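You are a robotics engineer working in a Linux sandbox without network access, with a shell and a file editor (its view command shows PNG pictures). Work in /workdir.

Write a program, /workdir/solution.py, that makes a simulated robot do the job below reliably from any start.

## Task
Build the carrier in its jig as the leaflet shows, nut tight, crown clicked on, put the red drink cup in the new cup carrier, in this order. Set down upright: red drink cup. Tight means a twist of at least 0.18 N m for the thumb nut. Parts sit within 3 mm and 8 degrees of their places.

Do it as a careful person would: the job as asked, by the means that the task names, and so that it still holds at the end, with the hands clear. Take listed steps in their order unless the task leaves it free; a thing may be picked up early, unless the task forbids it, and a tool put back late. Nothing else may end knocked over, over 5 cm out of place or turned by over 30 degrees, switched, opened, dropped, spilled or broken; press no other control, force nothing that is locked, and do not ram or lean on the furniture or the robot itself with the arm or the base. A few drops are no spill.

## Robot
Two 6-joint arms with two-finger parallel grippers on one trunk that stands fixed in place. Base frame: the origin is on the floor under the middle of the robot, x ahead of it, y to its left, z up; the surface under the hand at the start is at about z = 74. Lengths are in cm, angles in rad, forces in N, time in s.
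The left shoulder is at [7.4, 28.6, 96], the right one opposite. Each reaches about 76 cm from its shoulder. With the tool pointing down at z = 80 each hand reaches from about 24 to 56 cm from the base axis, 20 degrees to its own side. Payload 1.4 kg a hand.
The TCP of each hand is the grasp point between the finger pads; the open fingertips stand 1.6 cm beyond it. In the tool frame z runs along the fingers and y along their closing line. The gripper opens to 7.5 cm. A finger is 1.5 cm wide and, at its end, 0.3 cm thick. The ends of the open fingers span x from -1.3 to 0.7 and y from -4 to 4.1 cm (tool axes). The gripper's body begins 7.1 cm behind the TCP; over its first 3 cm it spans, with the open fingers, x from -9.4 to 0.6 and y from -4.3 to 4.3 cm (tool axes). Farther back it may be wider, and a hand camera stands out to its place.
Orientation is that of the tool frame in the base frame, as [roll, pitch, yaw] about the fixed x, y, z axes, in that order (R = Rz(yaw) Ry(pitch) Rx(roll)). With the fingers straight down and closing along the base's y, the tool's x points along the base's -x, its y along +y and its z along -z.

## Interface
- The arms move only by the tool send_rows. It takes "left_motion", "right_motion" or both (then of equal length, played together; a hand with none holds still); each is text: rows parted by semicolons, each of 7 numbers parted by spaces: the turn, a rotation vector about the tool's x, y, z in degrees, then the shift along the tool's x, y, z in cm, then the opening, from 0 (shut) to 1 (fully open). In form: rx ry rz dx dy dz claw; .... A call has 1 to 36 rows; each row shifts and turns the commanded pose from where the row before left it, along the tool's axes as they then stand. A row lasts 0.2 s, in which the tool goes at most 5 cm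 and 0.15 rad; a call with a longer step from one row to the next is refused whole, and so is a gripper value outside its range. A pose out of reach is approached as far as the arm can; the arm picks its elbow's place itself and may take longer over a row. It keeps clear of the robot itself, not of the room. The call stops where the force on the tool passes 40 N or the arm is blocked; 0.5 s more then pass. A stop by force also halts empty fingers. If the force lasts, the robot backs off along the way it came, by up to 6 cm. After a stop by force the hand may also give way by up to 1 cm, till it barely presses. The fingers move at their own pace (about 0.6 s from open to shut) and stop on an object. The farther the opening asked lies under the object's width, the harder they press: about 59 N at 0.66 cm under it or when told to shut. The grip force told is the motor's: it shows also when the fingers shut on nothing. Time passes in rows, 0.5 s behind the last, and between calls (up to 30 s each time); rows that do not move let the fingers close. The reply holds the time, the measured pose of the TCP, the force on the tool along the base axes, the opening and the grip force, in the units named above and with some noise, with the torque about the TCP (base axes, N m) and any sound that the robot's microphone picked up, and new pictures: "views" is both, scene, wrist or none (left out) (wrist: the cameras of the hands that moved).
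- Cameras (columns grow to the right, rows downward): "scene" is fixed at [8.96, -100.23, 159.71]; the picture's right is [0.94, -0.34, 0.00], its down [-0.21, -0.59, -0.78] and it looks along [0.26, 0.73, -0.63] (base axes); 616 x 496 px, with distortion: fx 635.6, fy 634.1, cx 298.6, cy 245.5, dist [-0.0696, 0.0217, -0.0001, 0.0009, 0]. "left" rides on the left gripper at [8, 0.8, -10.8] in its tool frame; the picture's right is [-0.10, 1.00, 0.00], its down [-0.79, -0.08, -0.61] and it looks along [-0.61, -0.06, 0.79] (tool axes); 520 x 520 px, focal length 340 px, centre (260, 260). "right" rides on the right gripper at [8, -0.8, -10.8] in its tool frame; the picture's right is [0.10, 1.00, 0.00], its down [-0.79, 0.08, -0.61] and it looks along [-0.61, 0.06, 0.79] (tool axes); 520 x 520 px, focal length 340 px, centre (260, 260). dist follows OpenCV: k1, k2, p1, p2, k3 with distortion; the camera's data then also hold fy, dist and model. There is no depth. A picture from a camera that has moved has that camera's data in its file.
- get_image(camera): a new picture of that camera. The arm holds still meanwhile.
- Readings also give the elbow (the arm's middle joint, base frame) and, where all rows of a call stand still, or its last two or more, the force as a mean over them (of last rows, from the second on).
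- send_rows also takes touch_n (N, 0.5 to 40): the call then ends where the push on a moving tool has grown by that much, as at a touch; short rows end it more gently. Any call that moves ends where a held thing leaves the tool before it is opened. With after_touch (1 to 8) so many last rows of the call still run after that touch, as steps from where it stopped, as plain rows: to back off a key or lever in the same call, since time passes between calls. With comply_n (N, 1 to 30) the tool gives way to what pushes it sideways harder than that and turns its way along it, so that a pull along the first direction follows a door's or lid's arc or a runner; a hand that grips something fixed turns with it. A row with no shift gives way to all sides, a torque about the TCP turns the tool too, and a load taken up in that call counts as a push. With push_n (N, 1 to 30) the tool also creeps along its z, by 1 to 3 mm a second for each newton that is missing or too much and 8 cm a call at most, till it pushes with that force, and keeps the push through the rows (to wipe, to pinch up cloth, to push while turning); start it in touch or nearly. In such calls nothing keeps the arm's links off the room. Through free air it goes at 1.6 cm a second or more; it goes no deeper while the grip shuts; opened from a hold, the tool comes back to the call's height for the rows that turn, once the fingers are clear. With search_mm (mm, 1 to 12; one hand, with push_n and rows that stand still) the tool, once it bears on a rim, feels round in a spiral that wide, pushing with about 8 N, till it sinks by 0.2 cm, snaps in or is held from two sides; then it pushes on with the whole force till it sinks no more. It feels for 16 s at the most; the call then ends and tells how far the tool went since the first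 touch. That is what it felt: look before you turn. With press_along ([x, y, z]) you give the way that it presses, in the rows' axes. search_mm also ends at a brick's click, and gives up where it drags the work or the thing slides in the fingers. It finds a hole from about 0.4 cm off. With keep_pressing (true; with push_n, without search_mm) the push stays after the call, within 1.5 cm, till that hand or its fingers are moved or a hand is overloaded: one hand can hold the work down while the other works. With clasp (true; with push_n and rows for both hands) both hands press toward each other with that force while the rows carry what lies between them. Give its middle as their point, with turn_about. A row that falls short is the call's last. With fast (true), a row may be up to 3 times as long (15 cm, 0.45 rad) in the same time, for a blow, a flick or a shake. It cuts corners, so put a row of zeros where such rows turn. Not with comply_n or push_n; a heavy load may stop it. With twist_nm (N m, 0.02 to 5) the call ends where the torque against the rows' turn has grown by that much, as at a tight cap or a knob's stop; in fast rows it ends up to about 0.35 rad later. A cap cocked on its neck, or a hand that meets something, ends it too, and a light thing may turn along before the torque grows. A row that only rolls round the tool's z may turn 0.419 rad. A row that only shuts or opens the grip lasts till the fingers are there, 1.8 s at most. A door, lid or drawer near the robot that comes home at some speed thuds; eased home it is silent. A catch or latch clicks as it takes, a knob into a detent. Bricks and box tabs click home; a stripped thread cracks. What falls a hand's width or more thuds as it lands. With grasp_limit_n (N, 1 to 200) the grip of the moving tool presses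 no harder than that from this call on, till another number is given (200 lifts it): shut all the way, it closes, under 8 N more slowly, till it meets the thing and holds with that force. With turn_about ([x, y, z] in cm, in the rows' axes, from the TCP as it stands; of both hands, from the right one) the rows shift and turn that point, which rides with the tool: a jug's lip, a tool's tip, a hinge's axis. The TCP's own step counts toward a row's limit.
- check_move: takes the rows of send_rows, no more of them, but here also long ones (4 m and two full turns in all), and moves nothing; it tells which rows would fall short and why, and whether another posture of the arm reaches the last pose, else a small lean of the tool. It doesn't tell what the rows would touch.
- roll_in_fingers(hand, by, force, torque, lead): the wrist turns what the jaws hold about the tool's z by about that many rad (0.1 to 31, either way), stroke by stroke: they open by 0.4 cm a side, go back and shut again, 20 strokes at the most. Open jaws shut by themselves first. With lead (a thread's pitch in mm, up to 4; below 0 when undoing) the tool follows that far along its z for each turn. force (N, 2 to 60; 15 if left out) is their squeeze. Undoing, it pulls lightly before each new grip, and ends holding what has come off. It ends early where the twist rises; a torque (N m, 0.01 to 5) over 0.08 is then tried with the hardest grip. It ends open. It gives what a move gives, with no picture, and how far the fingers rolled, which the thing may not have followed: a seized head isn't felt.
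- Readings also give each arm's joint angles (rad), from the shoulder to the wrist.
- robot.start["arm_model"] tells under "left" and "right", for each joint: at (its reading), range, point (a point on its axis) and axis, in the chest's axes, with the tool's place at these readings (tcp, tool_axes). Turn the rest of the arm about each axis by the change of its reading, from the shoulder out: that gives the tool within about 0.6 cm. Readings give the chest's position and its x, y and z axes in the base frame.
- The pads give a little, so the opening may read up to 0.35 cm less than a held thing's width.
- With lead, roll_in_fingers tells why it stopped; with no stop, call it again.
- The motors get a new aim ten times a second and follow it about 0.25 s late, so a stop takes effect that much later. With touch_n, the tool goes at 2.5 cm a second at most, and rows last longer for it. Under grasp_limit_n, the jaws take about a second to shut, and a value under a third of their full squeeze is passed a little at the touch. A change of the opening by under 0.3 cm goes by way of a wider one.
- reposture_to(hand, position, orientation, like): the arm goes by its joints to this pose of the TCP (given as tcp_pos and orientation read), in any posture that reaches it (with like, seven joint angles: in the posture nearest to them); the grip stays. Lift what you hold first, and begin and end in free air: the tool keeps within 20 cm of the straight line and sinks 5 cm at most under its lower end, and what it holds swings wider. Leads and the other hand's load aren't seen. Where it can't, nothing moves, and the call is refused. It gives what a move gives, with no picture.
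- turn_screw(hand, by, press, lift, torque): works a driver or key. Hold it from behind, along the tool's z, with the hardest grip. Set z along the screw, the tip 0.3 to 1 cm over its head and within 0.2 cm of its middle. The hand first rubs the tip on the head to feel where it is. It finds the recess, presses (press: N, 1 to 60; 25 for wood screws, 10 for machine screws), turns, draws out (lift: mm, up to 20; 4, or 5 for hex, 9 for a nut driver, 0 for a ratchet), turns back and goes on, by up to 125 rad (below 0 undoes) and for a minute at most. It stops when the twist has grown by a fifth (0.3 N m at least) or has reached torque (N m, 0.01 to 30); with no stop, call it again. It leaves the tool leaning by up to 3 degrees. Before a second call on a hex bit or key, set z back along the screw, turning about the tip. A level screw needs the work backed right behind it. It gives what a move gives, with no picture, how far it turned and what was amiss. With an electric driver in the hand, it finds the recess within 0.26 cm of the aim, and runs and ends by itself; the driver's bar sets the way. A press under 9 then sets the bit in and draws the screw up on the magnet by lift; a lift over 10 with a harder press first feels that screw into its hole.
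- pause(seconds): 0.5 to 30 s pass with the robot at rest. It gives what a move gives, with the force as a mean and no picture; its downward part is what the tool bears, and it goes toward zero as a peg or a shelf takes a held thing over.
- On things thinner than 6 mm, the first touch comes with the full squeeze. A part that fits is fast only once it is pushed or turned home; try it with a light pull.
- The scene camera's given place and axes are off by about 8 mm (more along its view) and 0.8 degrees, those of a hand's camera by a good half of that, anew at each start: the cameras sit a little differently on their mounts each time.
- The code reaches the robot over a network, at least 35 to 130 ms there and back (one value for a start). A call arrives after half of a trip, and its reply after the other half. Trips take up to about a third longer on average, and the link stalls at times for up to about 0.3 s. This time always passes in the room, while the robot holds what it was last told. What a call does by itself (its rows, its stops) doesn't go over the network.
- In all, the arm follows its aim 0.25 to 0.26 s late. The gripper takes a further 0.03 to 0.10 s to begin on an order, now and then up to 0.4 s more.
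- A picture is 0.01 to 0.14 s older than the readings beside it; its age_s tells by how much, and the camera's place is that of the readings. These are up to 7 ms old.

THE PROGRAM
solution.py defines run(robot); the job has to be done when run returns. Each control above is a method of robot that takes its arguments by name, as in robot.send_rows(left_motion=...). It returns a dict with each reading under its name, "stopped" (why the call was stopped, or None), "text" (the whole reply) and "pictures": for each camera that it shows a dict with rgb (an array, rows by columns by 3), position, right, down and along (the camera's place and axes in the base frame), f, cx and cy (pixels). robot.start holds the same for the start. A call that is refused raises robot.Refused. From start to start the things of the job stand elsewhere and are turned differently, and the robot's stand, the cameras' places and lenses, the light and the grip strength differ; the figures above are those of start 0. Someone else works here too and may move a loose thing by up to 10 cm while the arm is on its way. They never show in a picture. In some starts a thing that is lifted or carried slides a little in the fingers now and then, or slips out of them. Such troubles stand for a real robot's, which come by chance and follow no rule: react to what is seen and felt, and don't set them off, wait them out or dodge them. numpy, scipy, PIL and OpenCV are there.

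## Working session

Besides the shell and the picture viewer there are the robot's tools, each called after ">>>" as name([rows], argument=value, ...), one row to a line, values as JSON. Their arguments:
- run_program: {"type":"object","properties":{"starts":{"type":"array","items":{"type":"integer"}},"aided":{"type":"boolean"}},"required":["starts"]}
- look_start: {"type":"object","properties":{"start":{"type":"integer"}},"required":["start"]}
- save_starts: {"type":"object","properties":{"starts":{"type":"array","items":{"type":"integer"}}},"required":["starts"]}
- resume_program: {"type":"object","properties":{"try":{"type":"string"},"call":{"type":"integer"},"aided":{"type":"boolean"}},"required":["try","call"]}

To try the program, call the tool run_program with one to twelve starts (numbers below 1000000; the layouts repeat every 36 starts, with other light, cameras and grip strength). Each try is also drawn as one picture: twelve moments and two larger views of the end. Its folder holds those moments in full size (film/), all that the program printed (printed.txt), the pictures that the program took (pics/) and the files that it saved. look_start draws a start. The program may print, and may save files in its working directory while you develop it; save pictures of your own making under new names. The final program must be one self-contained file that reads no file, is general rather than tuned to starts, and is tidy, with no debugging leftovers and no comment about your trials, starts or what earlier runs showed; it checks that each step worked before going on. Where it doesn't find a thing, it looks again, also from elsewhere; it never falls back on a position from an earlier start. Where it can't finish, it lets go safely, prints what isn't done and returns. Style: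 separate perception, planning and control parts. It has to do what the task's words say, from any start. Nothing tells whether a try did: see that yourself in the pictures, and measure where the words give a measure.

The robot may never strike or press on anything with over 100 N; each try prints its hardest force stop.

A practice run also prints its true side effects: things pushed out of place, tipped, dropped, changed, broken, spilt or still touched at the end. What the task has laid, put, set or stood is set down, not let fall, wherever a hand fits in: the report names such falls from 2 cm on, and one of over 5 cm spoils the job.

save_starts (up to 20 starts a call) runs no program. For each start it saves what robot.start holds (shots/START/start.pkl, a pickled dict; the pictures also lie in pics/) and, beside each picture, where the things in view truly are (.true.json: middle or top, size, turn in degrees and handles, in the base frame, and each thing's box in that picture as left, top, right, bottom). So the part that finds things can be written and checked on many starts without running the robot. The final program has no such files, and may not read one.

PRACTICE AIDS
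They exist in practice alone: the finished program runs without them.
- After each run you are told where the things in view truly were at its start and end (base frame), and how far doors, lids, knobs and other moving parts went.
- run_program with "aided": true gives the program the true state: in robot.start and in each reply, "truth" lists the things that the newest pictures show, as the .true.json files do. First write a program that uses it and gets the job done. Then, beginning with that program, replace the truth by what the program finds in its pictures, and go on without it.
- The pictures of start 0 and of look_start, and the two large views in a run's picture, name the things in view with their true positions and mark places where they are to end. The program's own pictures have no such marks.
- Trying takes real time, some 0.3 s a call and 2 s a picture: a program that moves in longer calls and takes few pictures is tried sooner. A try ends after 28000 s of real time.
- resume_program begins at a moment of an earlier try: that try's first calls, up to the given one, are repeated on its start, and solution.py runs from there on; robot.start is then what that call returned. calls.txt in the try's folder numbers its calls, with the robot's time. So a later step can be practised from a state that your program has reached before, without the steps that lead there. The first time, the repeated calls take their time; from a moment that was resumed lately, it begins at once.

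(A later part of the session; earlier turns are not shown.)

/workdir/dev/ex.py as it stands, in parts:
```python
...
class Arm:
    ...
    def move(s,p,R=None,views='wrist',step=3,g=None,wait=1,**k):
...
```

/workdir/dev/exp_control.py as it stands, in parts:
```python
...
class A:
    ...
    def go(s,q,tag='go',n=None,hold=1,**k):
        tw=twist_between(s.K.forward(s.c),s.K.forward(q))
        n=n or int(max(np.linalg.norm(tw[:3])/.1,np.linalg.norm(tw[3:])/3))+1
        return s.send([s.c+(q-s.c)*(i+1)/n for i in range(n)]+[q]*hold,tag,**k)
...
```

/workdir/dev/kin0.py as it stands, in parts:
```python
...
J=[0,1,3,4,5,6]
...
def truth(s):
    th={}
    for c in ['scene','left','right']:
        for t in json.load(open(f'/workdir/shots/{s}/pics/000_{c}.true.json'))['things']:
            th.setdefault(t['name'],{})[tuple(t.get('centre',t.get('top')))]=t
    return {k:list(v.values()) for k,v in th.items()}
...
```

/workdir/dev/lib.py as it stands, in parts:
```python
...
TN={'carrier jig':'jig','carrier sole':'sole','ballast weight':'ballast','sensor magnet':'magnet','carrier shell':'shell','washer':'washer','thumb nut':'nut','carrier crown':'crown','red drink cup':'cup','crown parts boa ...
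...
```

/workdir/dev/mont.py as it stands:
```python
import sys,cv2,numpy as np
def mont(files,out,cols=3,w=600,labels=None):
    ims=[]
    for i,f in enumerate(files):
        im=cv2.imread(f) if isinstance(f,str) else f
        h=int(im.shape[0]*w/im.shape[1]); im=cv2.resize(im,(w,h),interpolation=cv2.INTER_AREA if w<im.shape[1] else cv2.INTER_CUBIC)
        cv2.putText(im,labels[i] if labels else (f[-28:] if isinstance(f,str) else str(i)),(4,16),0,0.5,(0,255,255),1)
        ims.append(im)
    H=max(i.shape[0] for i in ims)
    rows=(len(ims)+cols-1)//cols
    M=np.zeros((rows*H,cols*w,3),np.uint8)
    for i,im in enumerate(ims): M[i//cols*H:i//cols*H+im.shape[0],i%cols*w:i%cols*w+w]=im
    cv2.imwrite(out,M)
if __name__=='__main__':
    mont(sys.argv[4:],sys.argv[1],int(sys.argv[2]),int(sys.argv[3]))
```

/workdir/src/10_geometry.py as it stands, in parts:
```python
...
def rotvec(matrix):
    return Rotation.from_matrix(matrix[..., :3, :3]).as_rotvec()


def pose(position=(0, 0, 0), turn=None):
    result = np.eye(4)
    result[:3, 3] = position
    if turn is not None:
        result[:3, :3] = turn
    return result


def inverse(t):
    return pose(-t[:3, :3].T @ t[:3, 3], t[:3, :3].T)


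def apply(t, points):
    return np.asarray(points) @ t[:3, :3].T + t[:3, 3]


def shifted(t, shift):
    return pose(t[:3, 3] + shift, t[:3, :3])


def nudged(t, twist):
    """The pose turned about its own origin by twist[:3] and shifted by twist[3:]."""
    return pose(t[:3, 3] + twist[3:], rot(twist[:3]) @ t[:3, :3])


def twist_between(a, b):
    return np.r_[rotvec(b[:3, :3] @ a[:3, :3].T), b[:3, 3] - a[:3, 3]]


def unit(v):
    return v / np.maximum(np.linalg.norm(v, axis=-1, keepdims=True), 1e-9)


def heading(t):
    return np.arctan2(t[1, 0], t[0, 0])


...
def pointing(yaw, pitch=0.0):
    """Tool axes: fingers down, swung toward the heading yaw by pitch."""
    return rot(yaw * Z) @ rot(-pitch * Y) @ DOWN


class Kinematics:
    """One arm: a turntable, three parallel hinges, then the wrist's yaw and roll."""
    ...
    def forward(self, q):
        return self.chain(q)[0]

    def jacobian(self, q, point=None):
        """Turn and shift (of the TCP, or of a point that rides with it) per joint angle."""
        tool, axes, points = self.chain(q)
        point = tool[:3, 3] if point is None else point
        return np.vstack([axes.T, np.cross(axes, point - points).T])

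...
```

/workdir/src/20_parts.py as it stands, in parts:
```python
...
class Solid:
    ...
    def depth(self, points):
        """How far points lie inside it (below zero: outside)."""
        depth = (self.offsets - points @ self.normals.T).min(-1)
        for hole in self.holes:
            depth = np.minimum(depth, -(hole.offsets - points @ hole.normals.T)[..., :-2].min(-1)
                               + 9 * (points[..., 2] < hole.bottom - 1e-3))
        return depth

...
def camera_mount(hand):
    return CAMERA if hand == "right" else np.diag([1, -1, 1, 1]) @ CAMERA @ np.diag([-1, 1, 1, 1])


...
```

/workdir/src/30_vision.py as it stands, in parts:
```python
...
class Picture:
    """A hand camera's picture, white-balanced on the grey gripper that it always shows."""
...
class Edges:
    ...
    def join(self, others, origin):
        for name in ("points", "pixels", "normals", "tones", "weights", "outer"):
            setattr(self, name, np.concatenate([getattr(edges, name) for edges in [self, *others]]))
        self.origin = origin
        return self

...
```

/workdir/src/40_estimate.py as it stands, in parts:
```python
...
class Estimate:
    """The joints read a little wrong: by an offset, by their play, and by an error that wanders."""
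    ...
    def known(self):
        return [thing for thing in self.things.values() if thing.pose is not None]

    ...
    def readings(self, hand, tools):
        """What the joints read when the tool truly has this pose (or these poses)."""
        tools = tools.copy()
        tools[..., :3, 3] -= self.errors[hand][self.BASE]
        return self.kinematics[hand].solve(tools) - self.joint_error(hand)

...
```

```bash
cd /workdir/src
cat > 50_plan.py <<'E'


# ======================================================================================
# Planning: grips, free paths and places to look from
# ======================================================================================

TIP = np.array([0.05, 0.0, 1.7])


@dataclass
class Grip:
    """tool is the tool's pose in the part's frame; the widths are the part's and the fingers' beside it."""
    tool: np.ndarray
    width: float
    approach: float
    release: float
    cost: float = 0.0


def make_grip(point, yaw, pitch, roll, *widths, cost=0.0):
    """The fingertips meet at point; roll leans the closing line."""
    turn = rot(yaw * DEG * Z) @ rot(roll * DEG * X) @ pointing(0, pitch * DEG)
    point = rot(yaw * DEG * Z) @ point
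    return Grip(pose(point - turn @ TIP, turn), *widths, cost + (pitch / 22) ** 2 + (pitch < 0) * 0.3)


def grips(name):
    """All the ways to hold a part. Round parts get one heading here, as any other is alike."""
    pitches, sides = range(-12, 39, 5), (-1, 1)
    table = {
        "sole": [((0, 0, 1.0), yaw, 0, *((1.55, 3.6, 2.6) if yaw % 180 else (2.15, 4.2, 3.2))) for yaw in (0, 90, -90)],
        "ballast": [((0, 0, 0.25), yaw, 0, 5.2, 7.0, 6.2) for yaw in (90, -90)],
        "magnet": [((0, 0, 1.15), 0, 0, 1.6, 3.4, 2.0)],
        "shell": [((0, 5.16 * side, 2.85), 0, 0, 0.4, 2.0, 1.4) for side in sides],
        "washer": [((0, 0, -0.1), 0, 0, 3.2, 5.0, 4.0)],
        "nut": [((0, 0, 0.55), 0, 0, 2.6, 4.4, 3.4)],
        "crown": [((0, 3.6 * side, 2.75), 0, -19 * side, 0.9, 2.6, 2.0) for side in sides],
        "cup": [((0, 3.6 * side, 6.7), 0, -8 * side, 0.1, 2.0, 1.4) for side in sides],
    }
    return [make_grip(np.array(point), yaw, pitch, roll, *widths)
            for point, yaw, roll, *widths in table[name.rstrip(" 12")] for pitch in pitches]


def gripper_points(hand, width):
    """Points on the fingers, the gripper's body and the camera, in tool axes."""
    points = []
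    for z in (1.7, 1.2, 0.7, 0.2, -0.4, -1.0, -1.8, -2.7, -3.8, -5.0):
        back = np.interp(z, (-5, -2.7, 0.25, 1.7), (-6.3, -4.4, -1.96, -0.57))
        thick = np.interp(z, (-5, -1, 1.7), (2.4, 0.78, 0.32))
        for x in np.linspace(back, 0.5, 3 + int(-back / 1.2)):
            points += [(x, side * (width / 2 + y), z) for side in (-1, 1) for y in (0, thick)]
    points += itertools.product((-9.4, -6, -3, 0.6), (-4.6, -1.5, 1.5, 4.6), (-7.1, -10))
    return np.vstack([points, camera_mount(hand)[:3, 3] + list(itertools.product((-2, 2), repeat=3))])


def shape_points(shape):
    rims = [solid.rim(z)[0][::3] for solid in shape.solids for z in (solid.bottom, solid.top)]
    return np.vstack(rims)


@dataclass
class Move:
    """One way to carry a part: who holds it how, and how its frame is spun about its axis at both ends."""
    hand: str
    grip: Grip
    lift_spin: float
    set_spin: float
    cost: float


class Planner:
    CARRY = 5.0

    def __init__(self, estimate):
        self.estimate = estimate

    def clearance(self, points, ignore=(), extra=()):
        """How far these points (base frame) stay from the table and all resting things."""
        points = points.reshape(-1, 3)
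        least = points[:, 2].min() - TABLE
        things = [(t.shape, t.pose) for t in self.estimate.known() if not t.holder and t not in ignore]
        for shape, place in things + list(extra):
            near = points[(points[:, 2] < place[2, 3] + shape.height + 3)
                          & (np.hypot(*(points[:, :2] - place[:2, 3]).T) < 1.45 * shape.radius + 4)]
            if len(near):
                local = apply(inverse(place), near)
                least = min(least, *(-solid.depth(local).max() for solid in shape.solids))
        return least

    def strain(self, hand, tools):
        """How awkward tool poses are for an arm; infinite where it cannot take them."""
        joints = self.estimate.readings(hand, tools)
        room = self.estimate.kinematics[hand].room(joints)
        stretch = np.maximum(1.0 - joints[..., 2], 0)
        cost = 5 * stretch ** 2 + 0.25 * joints[..., 5] ** 2 + 2 * (joints[..., 4] - np.pi / 2) ** 2 + 0.05 / (room + 0.02)
        return np.where(room > 0.05, cost, np.inf)

    def best_spin(self, hand, thing, grip, place, spins, width, rise, need):
        """The spin at which a grip on the thing at place is easiest, with its cost."""
        tools = np.array([place @ pose(turn=rot(spin * Z)) @ grip.tool for spin in spins])
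        raised = tools.copy()
        raised[:, 2, 3] += rise
        costs = self.strain(hand, tools) + 0.3 * self.strain(hand, raised)
        points, best = gripper_points(hand, width), (np.inf, 0.0)
        for i in np.argsort(costs):
            if costs[i] >= best[0]:
                break
            swept = apply(tools[i], points) + np.array([0, 0.8, 2])[:, None, None] * Z
            lowest = swept[0, :, 2].min()
            swept = swept[swept[..., 2] > lowest + 0.3]
            room = self.clearance(swept, [thing])
            if room > need:
                best = min(best, (costs[i] + 6 * max(0.5 - room, 0), spins[i]))
        return best

    def spins(self, thing, lifting):
        if thing.name == "washer" and lifting and self.estimate["crown board"].pose is not None:
            board = self.estimate["crown board"].pose
            if thing.pose[2, 3] > board[2, 3] + 1.6:
                along = heading(board) - heading(thing.pose)
                return along + np.array([0, -12, 12, -24, 24, 180, 168, 192]) * DEG
        return np.arange(-np.pi, np.pi, thing.shape.period or 10 * DEG) + np.pi

    def moves(self, thing, start, goal, hands=HANDS):
        """The ways to carry a thing from start to goal in one grip, best first."""
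        found = []
        for hand, grip in itertools.product(hands, grips(thing.name)):
            cost, lift_spin = self.best_spin(hand, thing, grip, start, self.spins(thing, True), grip.approach, self.CARRY, 0.1)
            if cost < np.inf:
                more, set_spin = self.best_spin(hand, thing, grip, goal, self.spins(thing, False), grip.release, self.CARRY, 0.0)
                if more < np.inf:
                    found.append(Move(hand, grip, lift_spin, set_spin, 0.5 * cost + more + grip.cost))
        return sorted(found, key=lambda move: move.cost)

    def view(self, hand, point, distance, pitches=range(0, 36, 5), headings=(0, -20, 20, -45, 45)):
        """A tool pose whose camera has the point in the free part of its picture; None if there is none."""
        base = self.estimate.kinematics[hand].base
        outward, options = np.arctan2(*(point - base)[1::-1]), []
        for pitch, turn, far in itertools.product(pitches, headings, (1, 1.15, 1.35)):
            axes = pointing(outward + turn * DEG, pitch * DEG)
            eye = point - far * distance * axes @ [-np.sin(15 * DEG), 0, np.cos(15 * DEG)]
            tool = pose(eye - axes @ camera_mount(hand)[:3, 3], axes)
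            options.append((0.4 * self.strain(hand, tool) + (pitch / 20) ** 2 + (turn / 45) ** 2 + 5 * (far - 1), tool))
        for cost, tool in sorted(options, key=lambda option: option[0]):
            if cost < np.inf and self.clearance(apply(tool, gripper_points(hand, FULL_OPENING))) > 2.5:
                return tool
        return None

    def line(self, hand, start, goal, step=1.0):
        """Joint readings along the straight way between two tool poses."""
        twist = twist_between(start, goal)
        count = int(max(np.linalg.norm(twist[3:]), 25 * np.linalg.norm(twist[:3])) / step) + 1
        return self.estimate.readings(hand, np.array([nudged(start, twist * (i + 1) / count) for i in range(count)]))

    def route(self, hand, goal, width):
        """Joint readings along a free way to a tool pose: up, across and down. None if there is none."""
        estimate, kinematics = self.estimate, self.estimate.kinematics[hand]
        start, body = estimate.tool(hand), gripper_points(hand, width)
        for thing in estimate.known():
            if thing.holder == hand:
                body = np.vstack([body, apply(thing.pose, shape_points(thing.shape))])
        if kinematics.room(estimate.readings(hand, goal)) < 0:
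            return None
        best = (-np.inf, None)
        floors = [apply(end, body)[:, 2].min() for end in (start, goal)]
        wanted = min(1.5, *(0.8 * self.clearance(apply(end, body)) for end in (start, goal)))
        for level in TABLE + np.array([0, 3.5, 5, 6.5, 8, 10, 12, 15]):
            ends = [self.raised(hand, end, level - floor) for end, floor in zip((start, goal), floors)]
            first, last = (estimate.readings(hand, end) for end in ends)
            count = int(abs(last - first).max() / 0.025) + 2
            across = first + np.linspace(0, 1, count)[:, None] * (last - first)
            tools = np.array([estimate.tool(hand, joints) for joints in across])
            heights = np.linspace(ends[0][2, 3], ends[1][2, 3], count)
            levelled = tools.copy()
            levelled[:, 2, 3] = np.maximum(heights, tools[:, 2, 3])
            joints = estimate.readings(hand, levelled)
            if (kinematics.room(joints) > 0).all():
                across, tools = joints, levelled
            room = min(self.clearance(np.array([apply(tool, body) for tool in tools[::2]])),
                       self.clearance(np.array([apply(tool, body) for tool in tools[count // 4:1 - count // 4 or None:2]])) - (count > 8) * 0.5)
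            path = np.vstack([self.line(hand, start, ends[0]), across, self.line(hand, ends[1], goal)])
            if np.isfinite(path).all() and room > best[0]:
                best = room, path
            if best[0] >= wanted:
                break
        return best[1] if best[0] > min(0.3, wanted) - 1e-3 else None

    def raised(self, hand, tool, rise):
        """The tool lifted by up to rise, drawn in toward the shoulder where the arm needs that."""
        inward = unit((self.estimate.kinematics[hand].base - tool[:3, 3]) * [1, 1, 0])
        for share, draw in itertools.product((1, 0.7, 0.4), (0, 0.4, 0.8)):
            higher = shifted(tool, share * max(rise, 0) * (Z + draw * inward))
            if self.estimate.kinematics[hand].room(self.estimate.readings(hand, higher)) > 0.02:
                return higher
        return tool
E
cat > 60_arm.py <<'E'


# ======================================================================================
# Control: one soft arm
# ======================================================================================

class Trouble(Exception):
    """A step did not work as planned."""


class Arm:
    """Drives an arm by its joints. Friction makes each joint stop short of its aim, so the aim leads by that lag."""

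    LAG = np.array([0.35, 1.35, 0.9, 1.35, 0.95, 0.8]) * DEG
    STIFFNESS = np.array([80, 80, 80, 10, 10, 10.0])

    def __init__(self, robot, estimate, planner, hand):
        self.robot, self.estimate, self.planner, self.hand = robot, estimate, planner, hand
        self.kinematics = estimate.kinematics[hand]
        self.aim, self.sure = self.kinematics.zero, False
        self.lag = {1: self.LAG.copy(), -1: self.LAG.copy()}
        self.opening = FULL_OPENING
        self.note(robot.start)

    @property
    def joints(self):
        return self.estimate.joints[self.hand]

    @property
    def tool(self):
        return self.estimate.tool(self.hand)

    def note(self, reply):
        self.reply = reply
        self.width, self.force = reply[f"{self.hand}_width"], np.array(reply[f"{self.hand}_force"])
        self.torque = np.array(reply[f"{self.hand}_torque"])
        self.estimate.moved(self.hand, np.array(reply[f"{self.hand}_joint angles"])[Kinematics.JOINTS])

    def send(self, aims, openings=None, **options):
        """Play joint aims, one a row. False if the robot cut them short."""
        openings = [self.opening] * len(aims) if openings is None else openings
        rows, last = [], self.kinematics.forward(self.aim)
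        for aim, opening in zip(aims, openings):
            aim = np.clip(aim, self.kinematics.low + [0, 0, 0.27, 0, 0, 0] + 0.004, self.kinematics.high - 0.004)
            twist = twist_between(last, self.kinematics.forward(aim))
            count = int(max(np.linalg.norm(twist[:3]) / 0.14, np.linalg.norm(twist[3:]) / 4.6)) + 1
            for share in np.arange(1, count + 1) / count:
                tool = self.kinematics.forward(self.aim + share * (aim - self.aim))
                step, last = inverse(last) @ tool, tool
                numbers = [*rotvec(step) / DEG, *step[:3, 3], np.clip(opening / FULL_OPENING, 0, 1)]
                rows.append(" ".join(f"{number:.5f}" for number in numbers))
            self.aim, self.opening = aim, opening
        for first in range(0, len(rows), 36):
            reply = self.robot.send_rows(**{f"{self.hand}_motion": ";".join(rows[first:first + 36])}, **options)
            self.note(reply)
            if reply["stopped"] or any("out of reach" in key for key in reply):
                log("STOPPED", self.hand, reply["stopped"], [k for k in reply if "out of" in k])  #D
                self.aim, self.sure = self.joints, False
                return False
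        return True

    def anchor(self):
        """Make the robot's aim known again, by sending it to where the arm is. Only in free air."""
        self.aim = np.clip(self.joints, self.kinematics.low + 0.02, self.kinematics.high - 0.02)
        tool = self.kinematics.forward(self.aim)
        self.note(self.robot.reposture_to(hand=self.hand, position=tool[:3, 3].tolist(),
                                          orientation=Rotation.from_matrix(tool[:3, :3]).as_euler("xyz").tolist(),
                                          like=np.insert(self.aim, 2, 0).tolist()))
        self.sure = True

    def lead(self, path, least=0.1 * DEG):
        """The aims that draw the joints along a path, and the way that each joint last goes."""
        at, aim, way, aims = self.joints.copy(), self.aim.copy(), np.zeros(6), []
        for joints in path:
            for sign in (1, -1):
                going = sign * (joints - at) > least
                aim[going], at[going], way[going] = (joints + sign * self.lag[sign])[going], joints[going], sign
            aims.append(aim.copy())
        return aims, way

    def follow(self, path, hold=0, learn=True):
        """Go along joint readings, one a row."""
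        if not np.isfinite(path).all():
            raise Trouble("a pose is out of reach")
        before = self.joints
        aims, way = self.lead(path)
        done = self.send(aims + aims[-1:] * hold)
        if done and learn:
            for sign in (1, -1):
                seen = np.clip(sign * (self.aim - self.joints), -0.3 * DEG, 2.2 * self.LAG + 0.3 * DEG)
                moved = (way == sign) & (abs(self.joints - before) > 0.2 * DEG)
                self.lag[sign][moved] += 0.6 * (seen - self.lag[sign])[moved]
                stuck = (way == sign) & ~moved
                self.lag[sign][stuck] = np.minimum(self.lag[sign] + 0.08 * DEG, 2.2 * self.LAG + 0.3 * DEG)[stuck]
        return done

    def paced(self, path, speed):
        """The path thinned out to rows of about speed cm, with a gentle start and end."""
        path = np.vstack([self.joints, path])
        tools = [self.kinematics.forward(joints) for joints in path]
        twists = np.array([twist_between(a, b) for a, b in zip(tools, tools[1:])])
        lengths = np.maximum(np.linalg.norm(twists[:, 3:], axis=1), 28 * np.linalg.norm(twists[:, :3], axis=1)) + 1e-6
        ways = unit(twists[:, 3:])
        corners = np.r_[0, (ways[1:] * ways[:-1]).sum(1) < 0.7] * (lengths > 0.1)
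        along = np.r_[0, np.cumsum(lengths + 0.8 * speed * corners)]
        phase = np.linspace(0, 1, int(1.25 * along[-1] / speed) + 3)[1:]
        marks = along[-1] * (phase - 0.25 * np.sin(2 * np.pi * phase) / (2 * np.pi))
        return np.array([np.interp(marks, along, column) for column in path.T]).T

    def travel(self, goal, speed=3.0):
        """Go to a tool pose over whatever lies between."""
        if not self.sure:
            self.anchor()
        path = self.planner.route(self.hand, goal, max(self.width, self.opening))
        if path is None:
            raise Trouble("there is no free way")
        if not self.follow(self.paced(path, speed), hold=1):
            raise Trouble("the arm was stopped on its way")

    def slide(self, goal, speed=1.0, learn=True):
        """Go straight to a tool pose."""
        path = self.planner.line(self.hand, self.tool, goal, 0.5)
        if not np.isfinite(path).all():
            raise Trouble("a pose is out of reach")
        return self.follow(self.paced(path, speed), learn=learn)

    def settle(self, goal, point, tolerance, tries=5):
        """Correct until a point of the tool is within tolerance of where the goal has it."""
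        for _ in range(tries):
            miss = apply(goal, point) - apply(self.tool, point)
            turn = np.linalg.norm(rotvec(goal[:3, :3] @ self.tool[:3, :3].T))
            log("   settle", miss * 10, round(turn / DEG, 2))  #D
            if np.linalg.norm(miss * [1, 1, 0.6]) < tolerance and turn < 1.0 * DEG:
                return True
            self.follow(self.estimate.readings(self.hand, goal)[None])
        return False

    def grip(self, opening):
        self.send([self.aim], [opening])

    def relax(self):
        """Aim at where the joints are, so that nothing springs when the fingers let go."""
        self.send([self.joints])

    def give(self, force, point):
        """How far the aims must lead for the tool to push at a point with this force."""
        return self.kinematics.jacobian(self.joints, point)[3:].T @ force / 100 / self.STIFFNESS

    def picture(self):
        reply = self.robot.get_image(camera=self.hand)
        self.note(reply)
        return Picture(reply["pictures"][self.hand], self.hand, self.width)
E
cd /workdir; python3 - <<'E'
import sys; sys.path.insert(0,'dev')
import kin0
for s in range(36):
    t=kin0.truth(s)
    print(s,[(k[-5:],x['tilt']) for k,v in t.items() for x in v if x.get('tilt',0)>1 and 'leaf' not in k],[x['centre'][:2]+[x['yaw']] for k,v in t.items() for x in v if 'leaf' in k] or '',end=' | ')
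E
cat > dev/t_plan.py <<'E'
from lib import *
def world(s):
    st=kin0.start(s);E=Estimate(st);tr=kin0.truth(s);n=0
    for k,v in tr.items():
        if k not in TN: continue
        for x in v:
            name=TN[k]
            if name=='magnet': n+=1;name+=f' {n}'
            t=E[name];R=rot((x['yaw']+90)*DEG*Z) if t.shape.period else np.eye(3)
            c=np.array(x['centre'])-R@[.8*(name=='sole'),0,t.shape.height/2+(.4 if name=='crown board' else 0)]
            if t.shape.flat: c[2]=74
            t.pose=pose(c,R)
    return E
if __name__=='__main__':
  for s in map(int,sys.argv[1:]):
    E=world(s);P=Planner(E);J=E['jig'].pose;out=f'{s:2d}';t0=time.time()
    for name,g in (('sole',(0,0,1.2)),('ballast',(0,0,1.6)),('magnet 1',(0,2.6,1.9)),('magnet 2',(0,-2.6,1.9)),('shell',(0,0,1.6)),('washer',(0,0,4.3)),('nut',(0,0,4.5)),('crown',(0,0,4.1)),('cup',(0,0,6.7))):
        t=E[name]
        if t.pose is None: continue
        goal=J@pose(g);m=P.moves(t,t.pose,goal)
        if m:
            m=m[0];a=goal@pose(turn=rot(m.set_spin*Z))@m.grip.tool
            out+=f' {name[:3]}:{m.hand[0]}{np.arccos(-a[2,2])/DEG:.0f}/{m.cost:.1f}'
        else: out+=f' {name[:3]}:NONE   '
        t.pose=goal
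    print(out,f'{time.time()-t0:.0f}s',flush=True)
E
cd dev; echo; (python3 t_plan.py $(seq 0 17) > /tmp/a.txt &  python3 t_plan.py $(seq 18 35) > /tmp/b.txt; wait); cat /tmp/a.txt /tmp/b.txt
```

```text
0 []  | 1 []  | 2 []  | 3 [('crown', 10)]  | 4 []  | 5 []  | 6 [('crown', 13)] [[67.5, -10.5, -90.0]] | 7 [('crown', 11)]  | 8 []  | 9 []  | 10 [('crown', 12)]  | 11 []  | 12 []  | 13 []  | 14 []  | 15 []  | 16 [('crown', 10)]  | 17 [] [[72.5, -6.4, -101.0]] | 18 [('b nut', 180), ('crown', 12)]  | 19 [('crown', 9)]  | 20 []  | 21 [('crown', 12)]  | 22 []  | 23 []  | 24 []  | 25 [('crown', 10)]  | 26 []  | 27 [('crown', 9)]  | 28 []  | 29 []  | 30 [('b nut', 90), ('crown', 9)]  | 31 []  | 32 []  | 33 []  | 34 [('crown', 12)]  | 35 []  | 
 0 sol:l3/0.3 bal:l3/0.7 mag:r8/0.4 mag:l3/0.3 she:l3/0.2 was:r3/0.2 nut:r3/0.3 cro:r19/0.6 cup:r9/0.3 1s
 1 sol:l8/0.4 bal:l3/0.6 mag:l3/0.8 mag:l3/0.3 she:l3/0.2 was:l8/0.3 nut:l3/0.2 cro:r21/0.6 cup:r20/1.4 1s
 2 sol:l13/0.6 bal:l3/0.7 mag:l3/0.8 mag:l3/0.3 she:l3/0.3 was:l8/0.3 nut:l3/0.2 cro:r19/0.6 cup:r20/1.5 1s
 3 sol:l3/0.3 bal:l3/0.7 mag:r13/0.6 mag:l3/0.4 she:l3/0.2 was:l3/0.2 nut:l3/0.2 cro:r19/0.6 cup:r9/0.5 1s
 4 sol:l13/0.6 bal:l8/1.0 mag:l3/1.0 mag:l13/0.8 she:l8/0.4 was:r23/2.3 nut:l13/0.5 cro:r21/0.6 cup:r24/1.5 1s
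 5 sol:l13/0.6 bal:l8/1.1 mag:l3/0.9 mag:l13/0.9 she:l8/0.4 was:l23/2.2 nut:l13/0.5 cro:r21/0.6 cup:r24/1.4 1s
 6 sol:l8/0.5 bal:l8/0.9 mag:r13/0.6 mag:l13/0.6 she:l8/0.4 was:r8/0.4 nut:r8/0.4 cro:r19/0.6 cup:r11/0.5 1s
 7 sol:l18/1.1 bal:l8/1.1 mag:l3/0.9 mag:l13/0.8 she:l13/0.7 was:r23/2.3 nut:l13/0.5 cro:r21/0.6 cup:r24/1.5 1s
 8 sol:l18/0.9 bal:l7/2.2 mag:l13/1.5 mag:l18/1.5 she:l13/0.8 was:l13/1.5 nut:l18/0.8 cro:l19/1.0 cup:r39/3.5 1s
 9 sol:l3/0.4 bal:l3/0.6 mag:l3/0.9 mag:l3/0.4 she:l3/0.2 was:l13/0.7 nut:r18/0.8 cro:r19/0.6 cup:r15/0.8 1s
10 sol:l8/0.5 bal:l8/0.9 mag:r3/0.2 mag:l13/0.6 she:l3/0.3 was:r3/0.2 nut:r3/0.2 cro:r19/0.6 cup:r9/0.3 1s
11 sol:l13/1.0 bal:l13/1.5 mag:r8/0.4 mag:r3/0.9 she:l13/0.6 was:r3/0.2 nut:r3/0.3 cro:r19/0.6 cup:r9/0.4 1s
12 sol:l3/0.3 bal:l3/0.6 mag:l13/0.9 mag:l3/0.4 she:l3/0.2 was:r13/0.9 nut:l3/0.2 cro:r19/0.6 cup:r11/0.7 1s
13 sol:l13/0.6 bal:l8/1.2 mag:l3/0.9 mag:l13/0.9 she:l8/0.4 was:l23/2.2 nut:l13/0.5 cro:r19/0.6 cup:r24/1.4 1s
14 sol:l13/0.6 bal:l8/1.1 mag:l3/0.9 mag:l13/0.9 she:l8/0.4 was:r23/2.3 nut:l13/0.5 cro:r21/0.6 cup:r24/1.5 1s
15 sol:l23/2.0 bal:l28/3.6 mag:r13/0.8 mag:r3/0.9 she:l18/1.1 was:r13/0.6 nut:r13/0.5 cro:r19/0.6 cup:r15/0.8 1s
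16 sol:l23/1.9 bal:l28/3.6 mag:r13/1.0 mag:l33/3.7 she:l18/1.2 was:r13/0.6 nut:r13/0.5 cro:r19/0.6 cup:r11/0.6 1s
17 sol:l3/0.3 bal:l3/0.8 mag:l3/1.0 mag:l3/0.4 she:l3/0.2 was:l13/0.7 nut:l3/0.2 cro:r19/0.6 cup:r15/0.8 1s
18 sol:l23/2.0 bal:l28/3.5 mag:r13/0.8 mag:r13/1.0 she:l18/1.1 was:r13/0.6 nut:r13/0.6 cro:r19/0.6 cup:r11/0.6 1s
19 sol:l8/0.3 bal:l3/0.8 mag:l3/0.7 mag:l3/0.3 she:l3/0.2 was:l3/0.2 nut:l23/1.3 cro:l19/0.7 cup:r29/2.4 1s
20 sol:l3/0.3 bal:l3/0.7 mag:r3/0.3 mag:l3/0.3 she:l3/0.2 was:r3/0.2 nut:r3/0.2 cro:r19/0.6 cup:r9/0.4 2s
21 sol:l13/1.0 bal:l13/1.5 mag:r3/0.4 mag:l18/1.4 she:l8/0.5 was:r3/0.2 nut:r3/0.3 cro:r19/0.6 cup:r9/0.4 1s
22 sol:l8/0.6 bal:l3/0.7 mag:l3/0.7 mag:l3/0.3 she:l3/0.2 was:l3/0.3 nut:l3/0.2 cro:l19/1.1 cup:r39/3.5 1s
23 sol:l18/0.9 bal:l7/2.1 mag:l13/1.5 mag:l18/1.6 she:l13/0.7 was:l13/1.4 nut:l18/0.8 cro:r19/1.7 cup:r39/3.5 1s
24 sol:l23/2.1 bal:l7/3.0 mag:l23/1.9 mag:r33/2.9 she:l18/0.9 was:l23/2.3 nut:l23/1.3 cro:r21/0.8 cup:r34/2.6 1s
25 sol:l8/0.5 bal:r8/0.6 mag:l13/0.9 mag:l13/0.6 she:l8/0.3 was:r8/0.4 nut:r8/0.4 cro:r19/0.6 cup:r11/0.5 1s
26 sol:l33/3.3 bal:NONE    mag:l33/2.9 mag:l38/7.1 she:l28/2.0 was:r23/2.2 nut:r23/1.2 cro:r19/0.6 cup:r20/1.2 1s
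27 sol:l3/0.3 bal:l3/0.8 mag:l3/0.9 mag:l3/0.4 she:l3/0.3 was:l13/0.8 nut:l3/0.2 cro:r19/0.6 cup:r11/0.7 1s
28 sol:l3/0.3 bal:l3/0.8 mag:l3/1.0 mag:l3/0.4 she:l3/0.2 was:l8/0.6 nut:l13/0.5 cro:r19/0.6 cup:r11/0.7 1s
29 sol:l3/0.2 bal:l3/0.8 mag:l3/0.8 mag:l3/0.3 she:l3/0.2 was:l3/0.3 nut:l18/1.1 cro:r21/0.6 cup:r20/1.4 1s
30 sol:l13/0.5 bal:l3/0.9 mag:l3/0.7 mag:l3/0.3 she:l8/0.4 was:l13/0.8 nut:l23/1.7 cro:r30/2.0 cup:l34/2.8 1s
31 sol:l23/1.4 bal:l12/2.8 mag:l23/2.0 mag:l23/3.5 she:l23/1.4 was:l23/2.5 nut:l23/1.3 cro:r21/1.0 cup:r34/2.6 1s
32 sol:l23/1.4 bal:l12/2.7 mag:l23/1.9 mag:r33/2.9 she:l18/1.0 was:l23/2.4 nut:r33/3.0 cro:r21/0.9 cup:r34/2.6 1s
33 sol:l28/2.3 bal:l8/1.4 mag:l3/1.0 mag:l13/1.0 she:l23/1.3 was:l13/0.6 nut:l28/1.8 cro:l19/1.5 cup:NONE    1s
34 sol:l13/0.6 bal:l8/1.2 mag:l3/0.9 mag:l13/0.9 she:l8/0.6 was:l13/1.3 nut:r23/1.4 cro:r21/0.6 cup:r24/1.4 1s
35 sol:l23/2.0 bal:l28/3.5 mag:r13/0.8 she:l18/1.1 was:r13/0.6 nut:r13/0.5 cro:r19/0.6 cup:r11/0.6 1s
```

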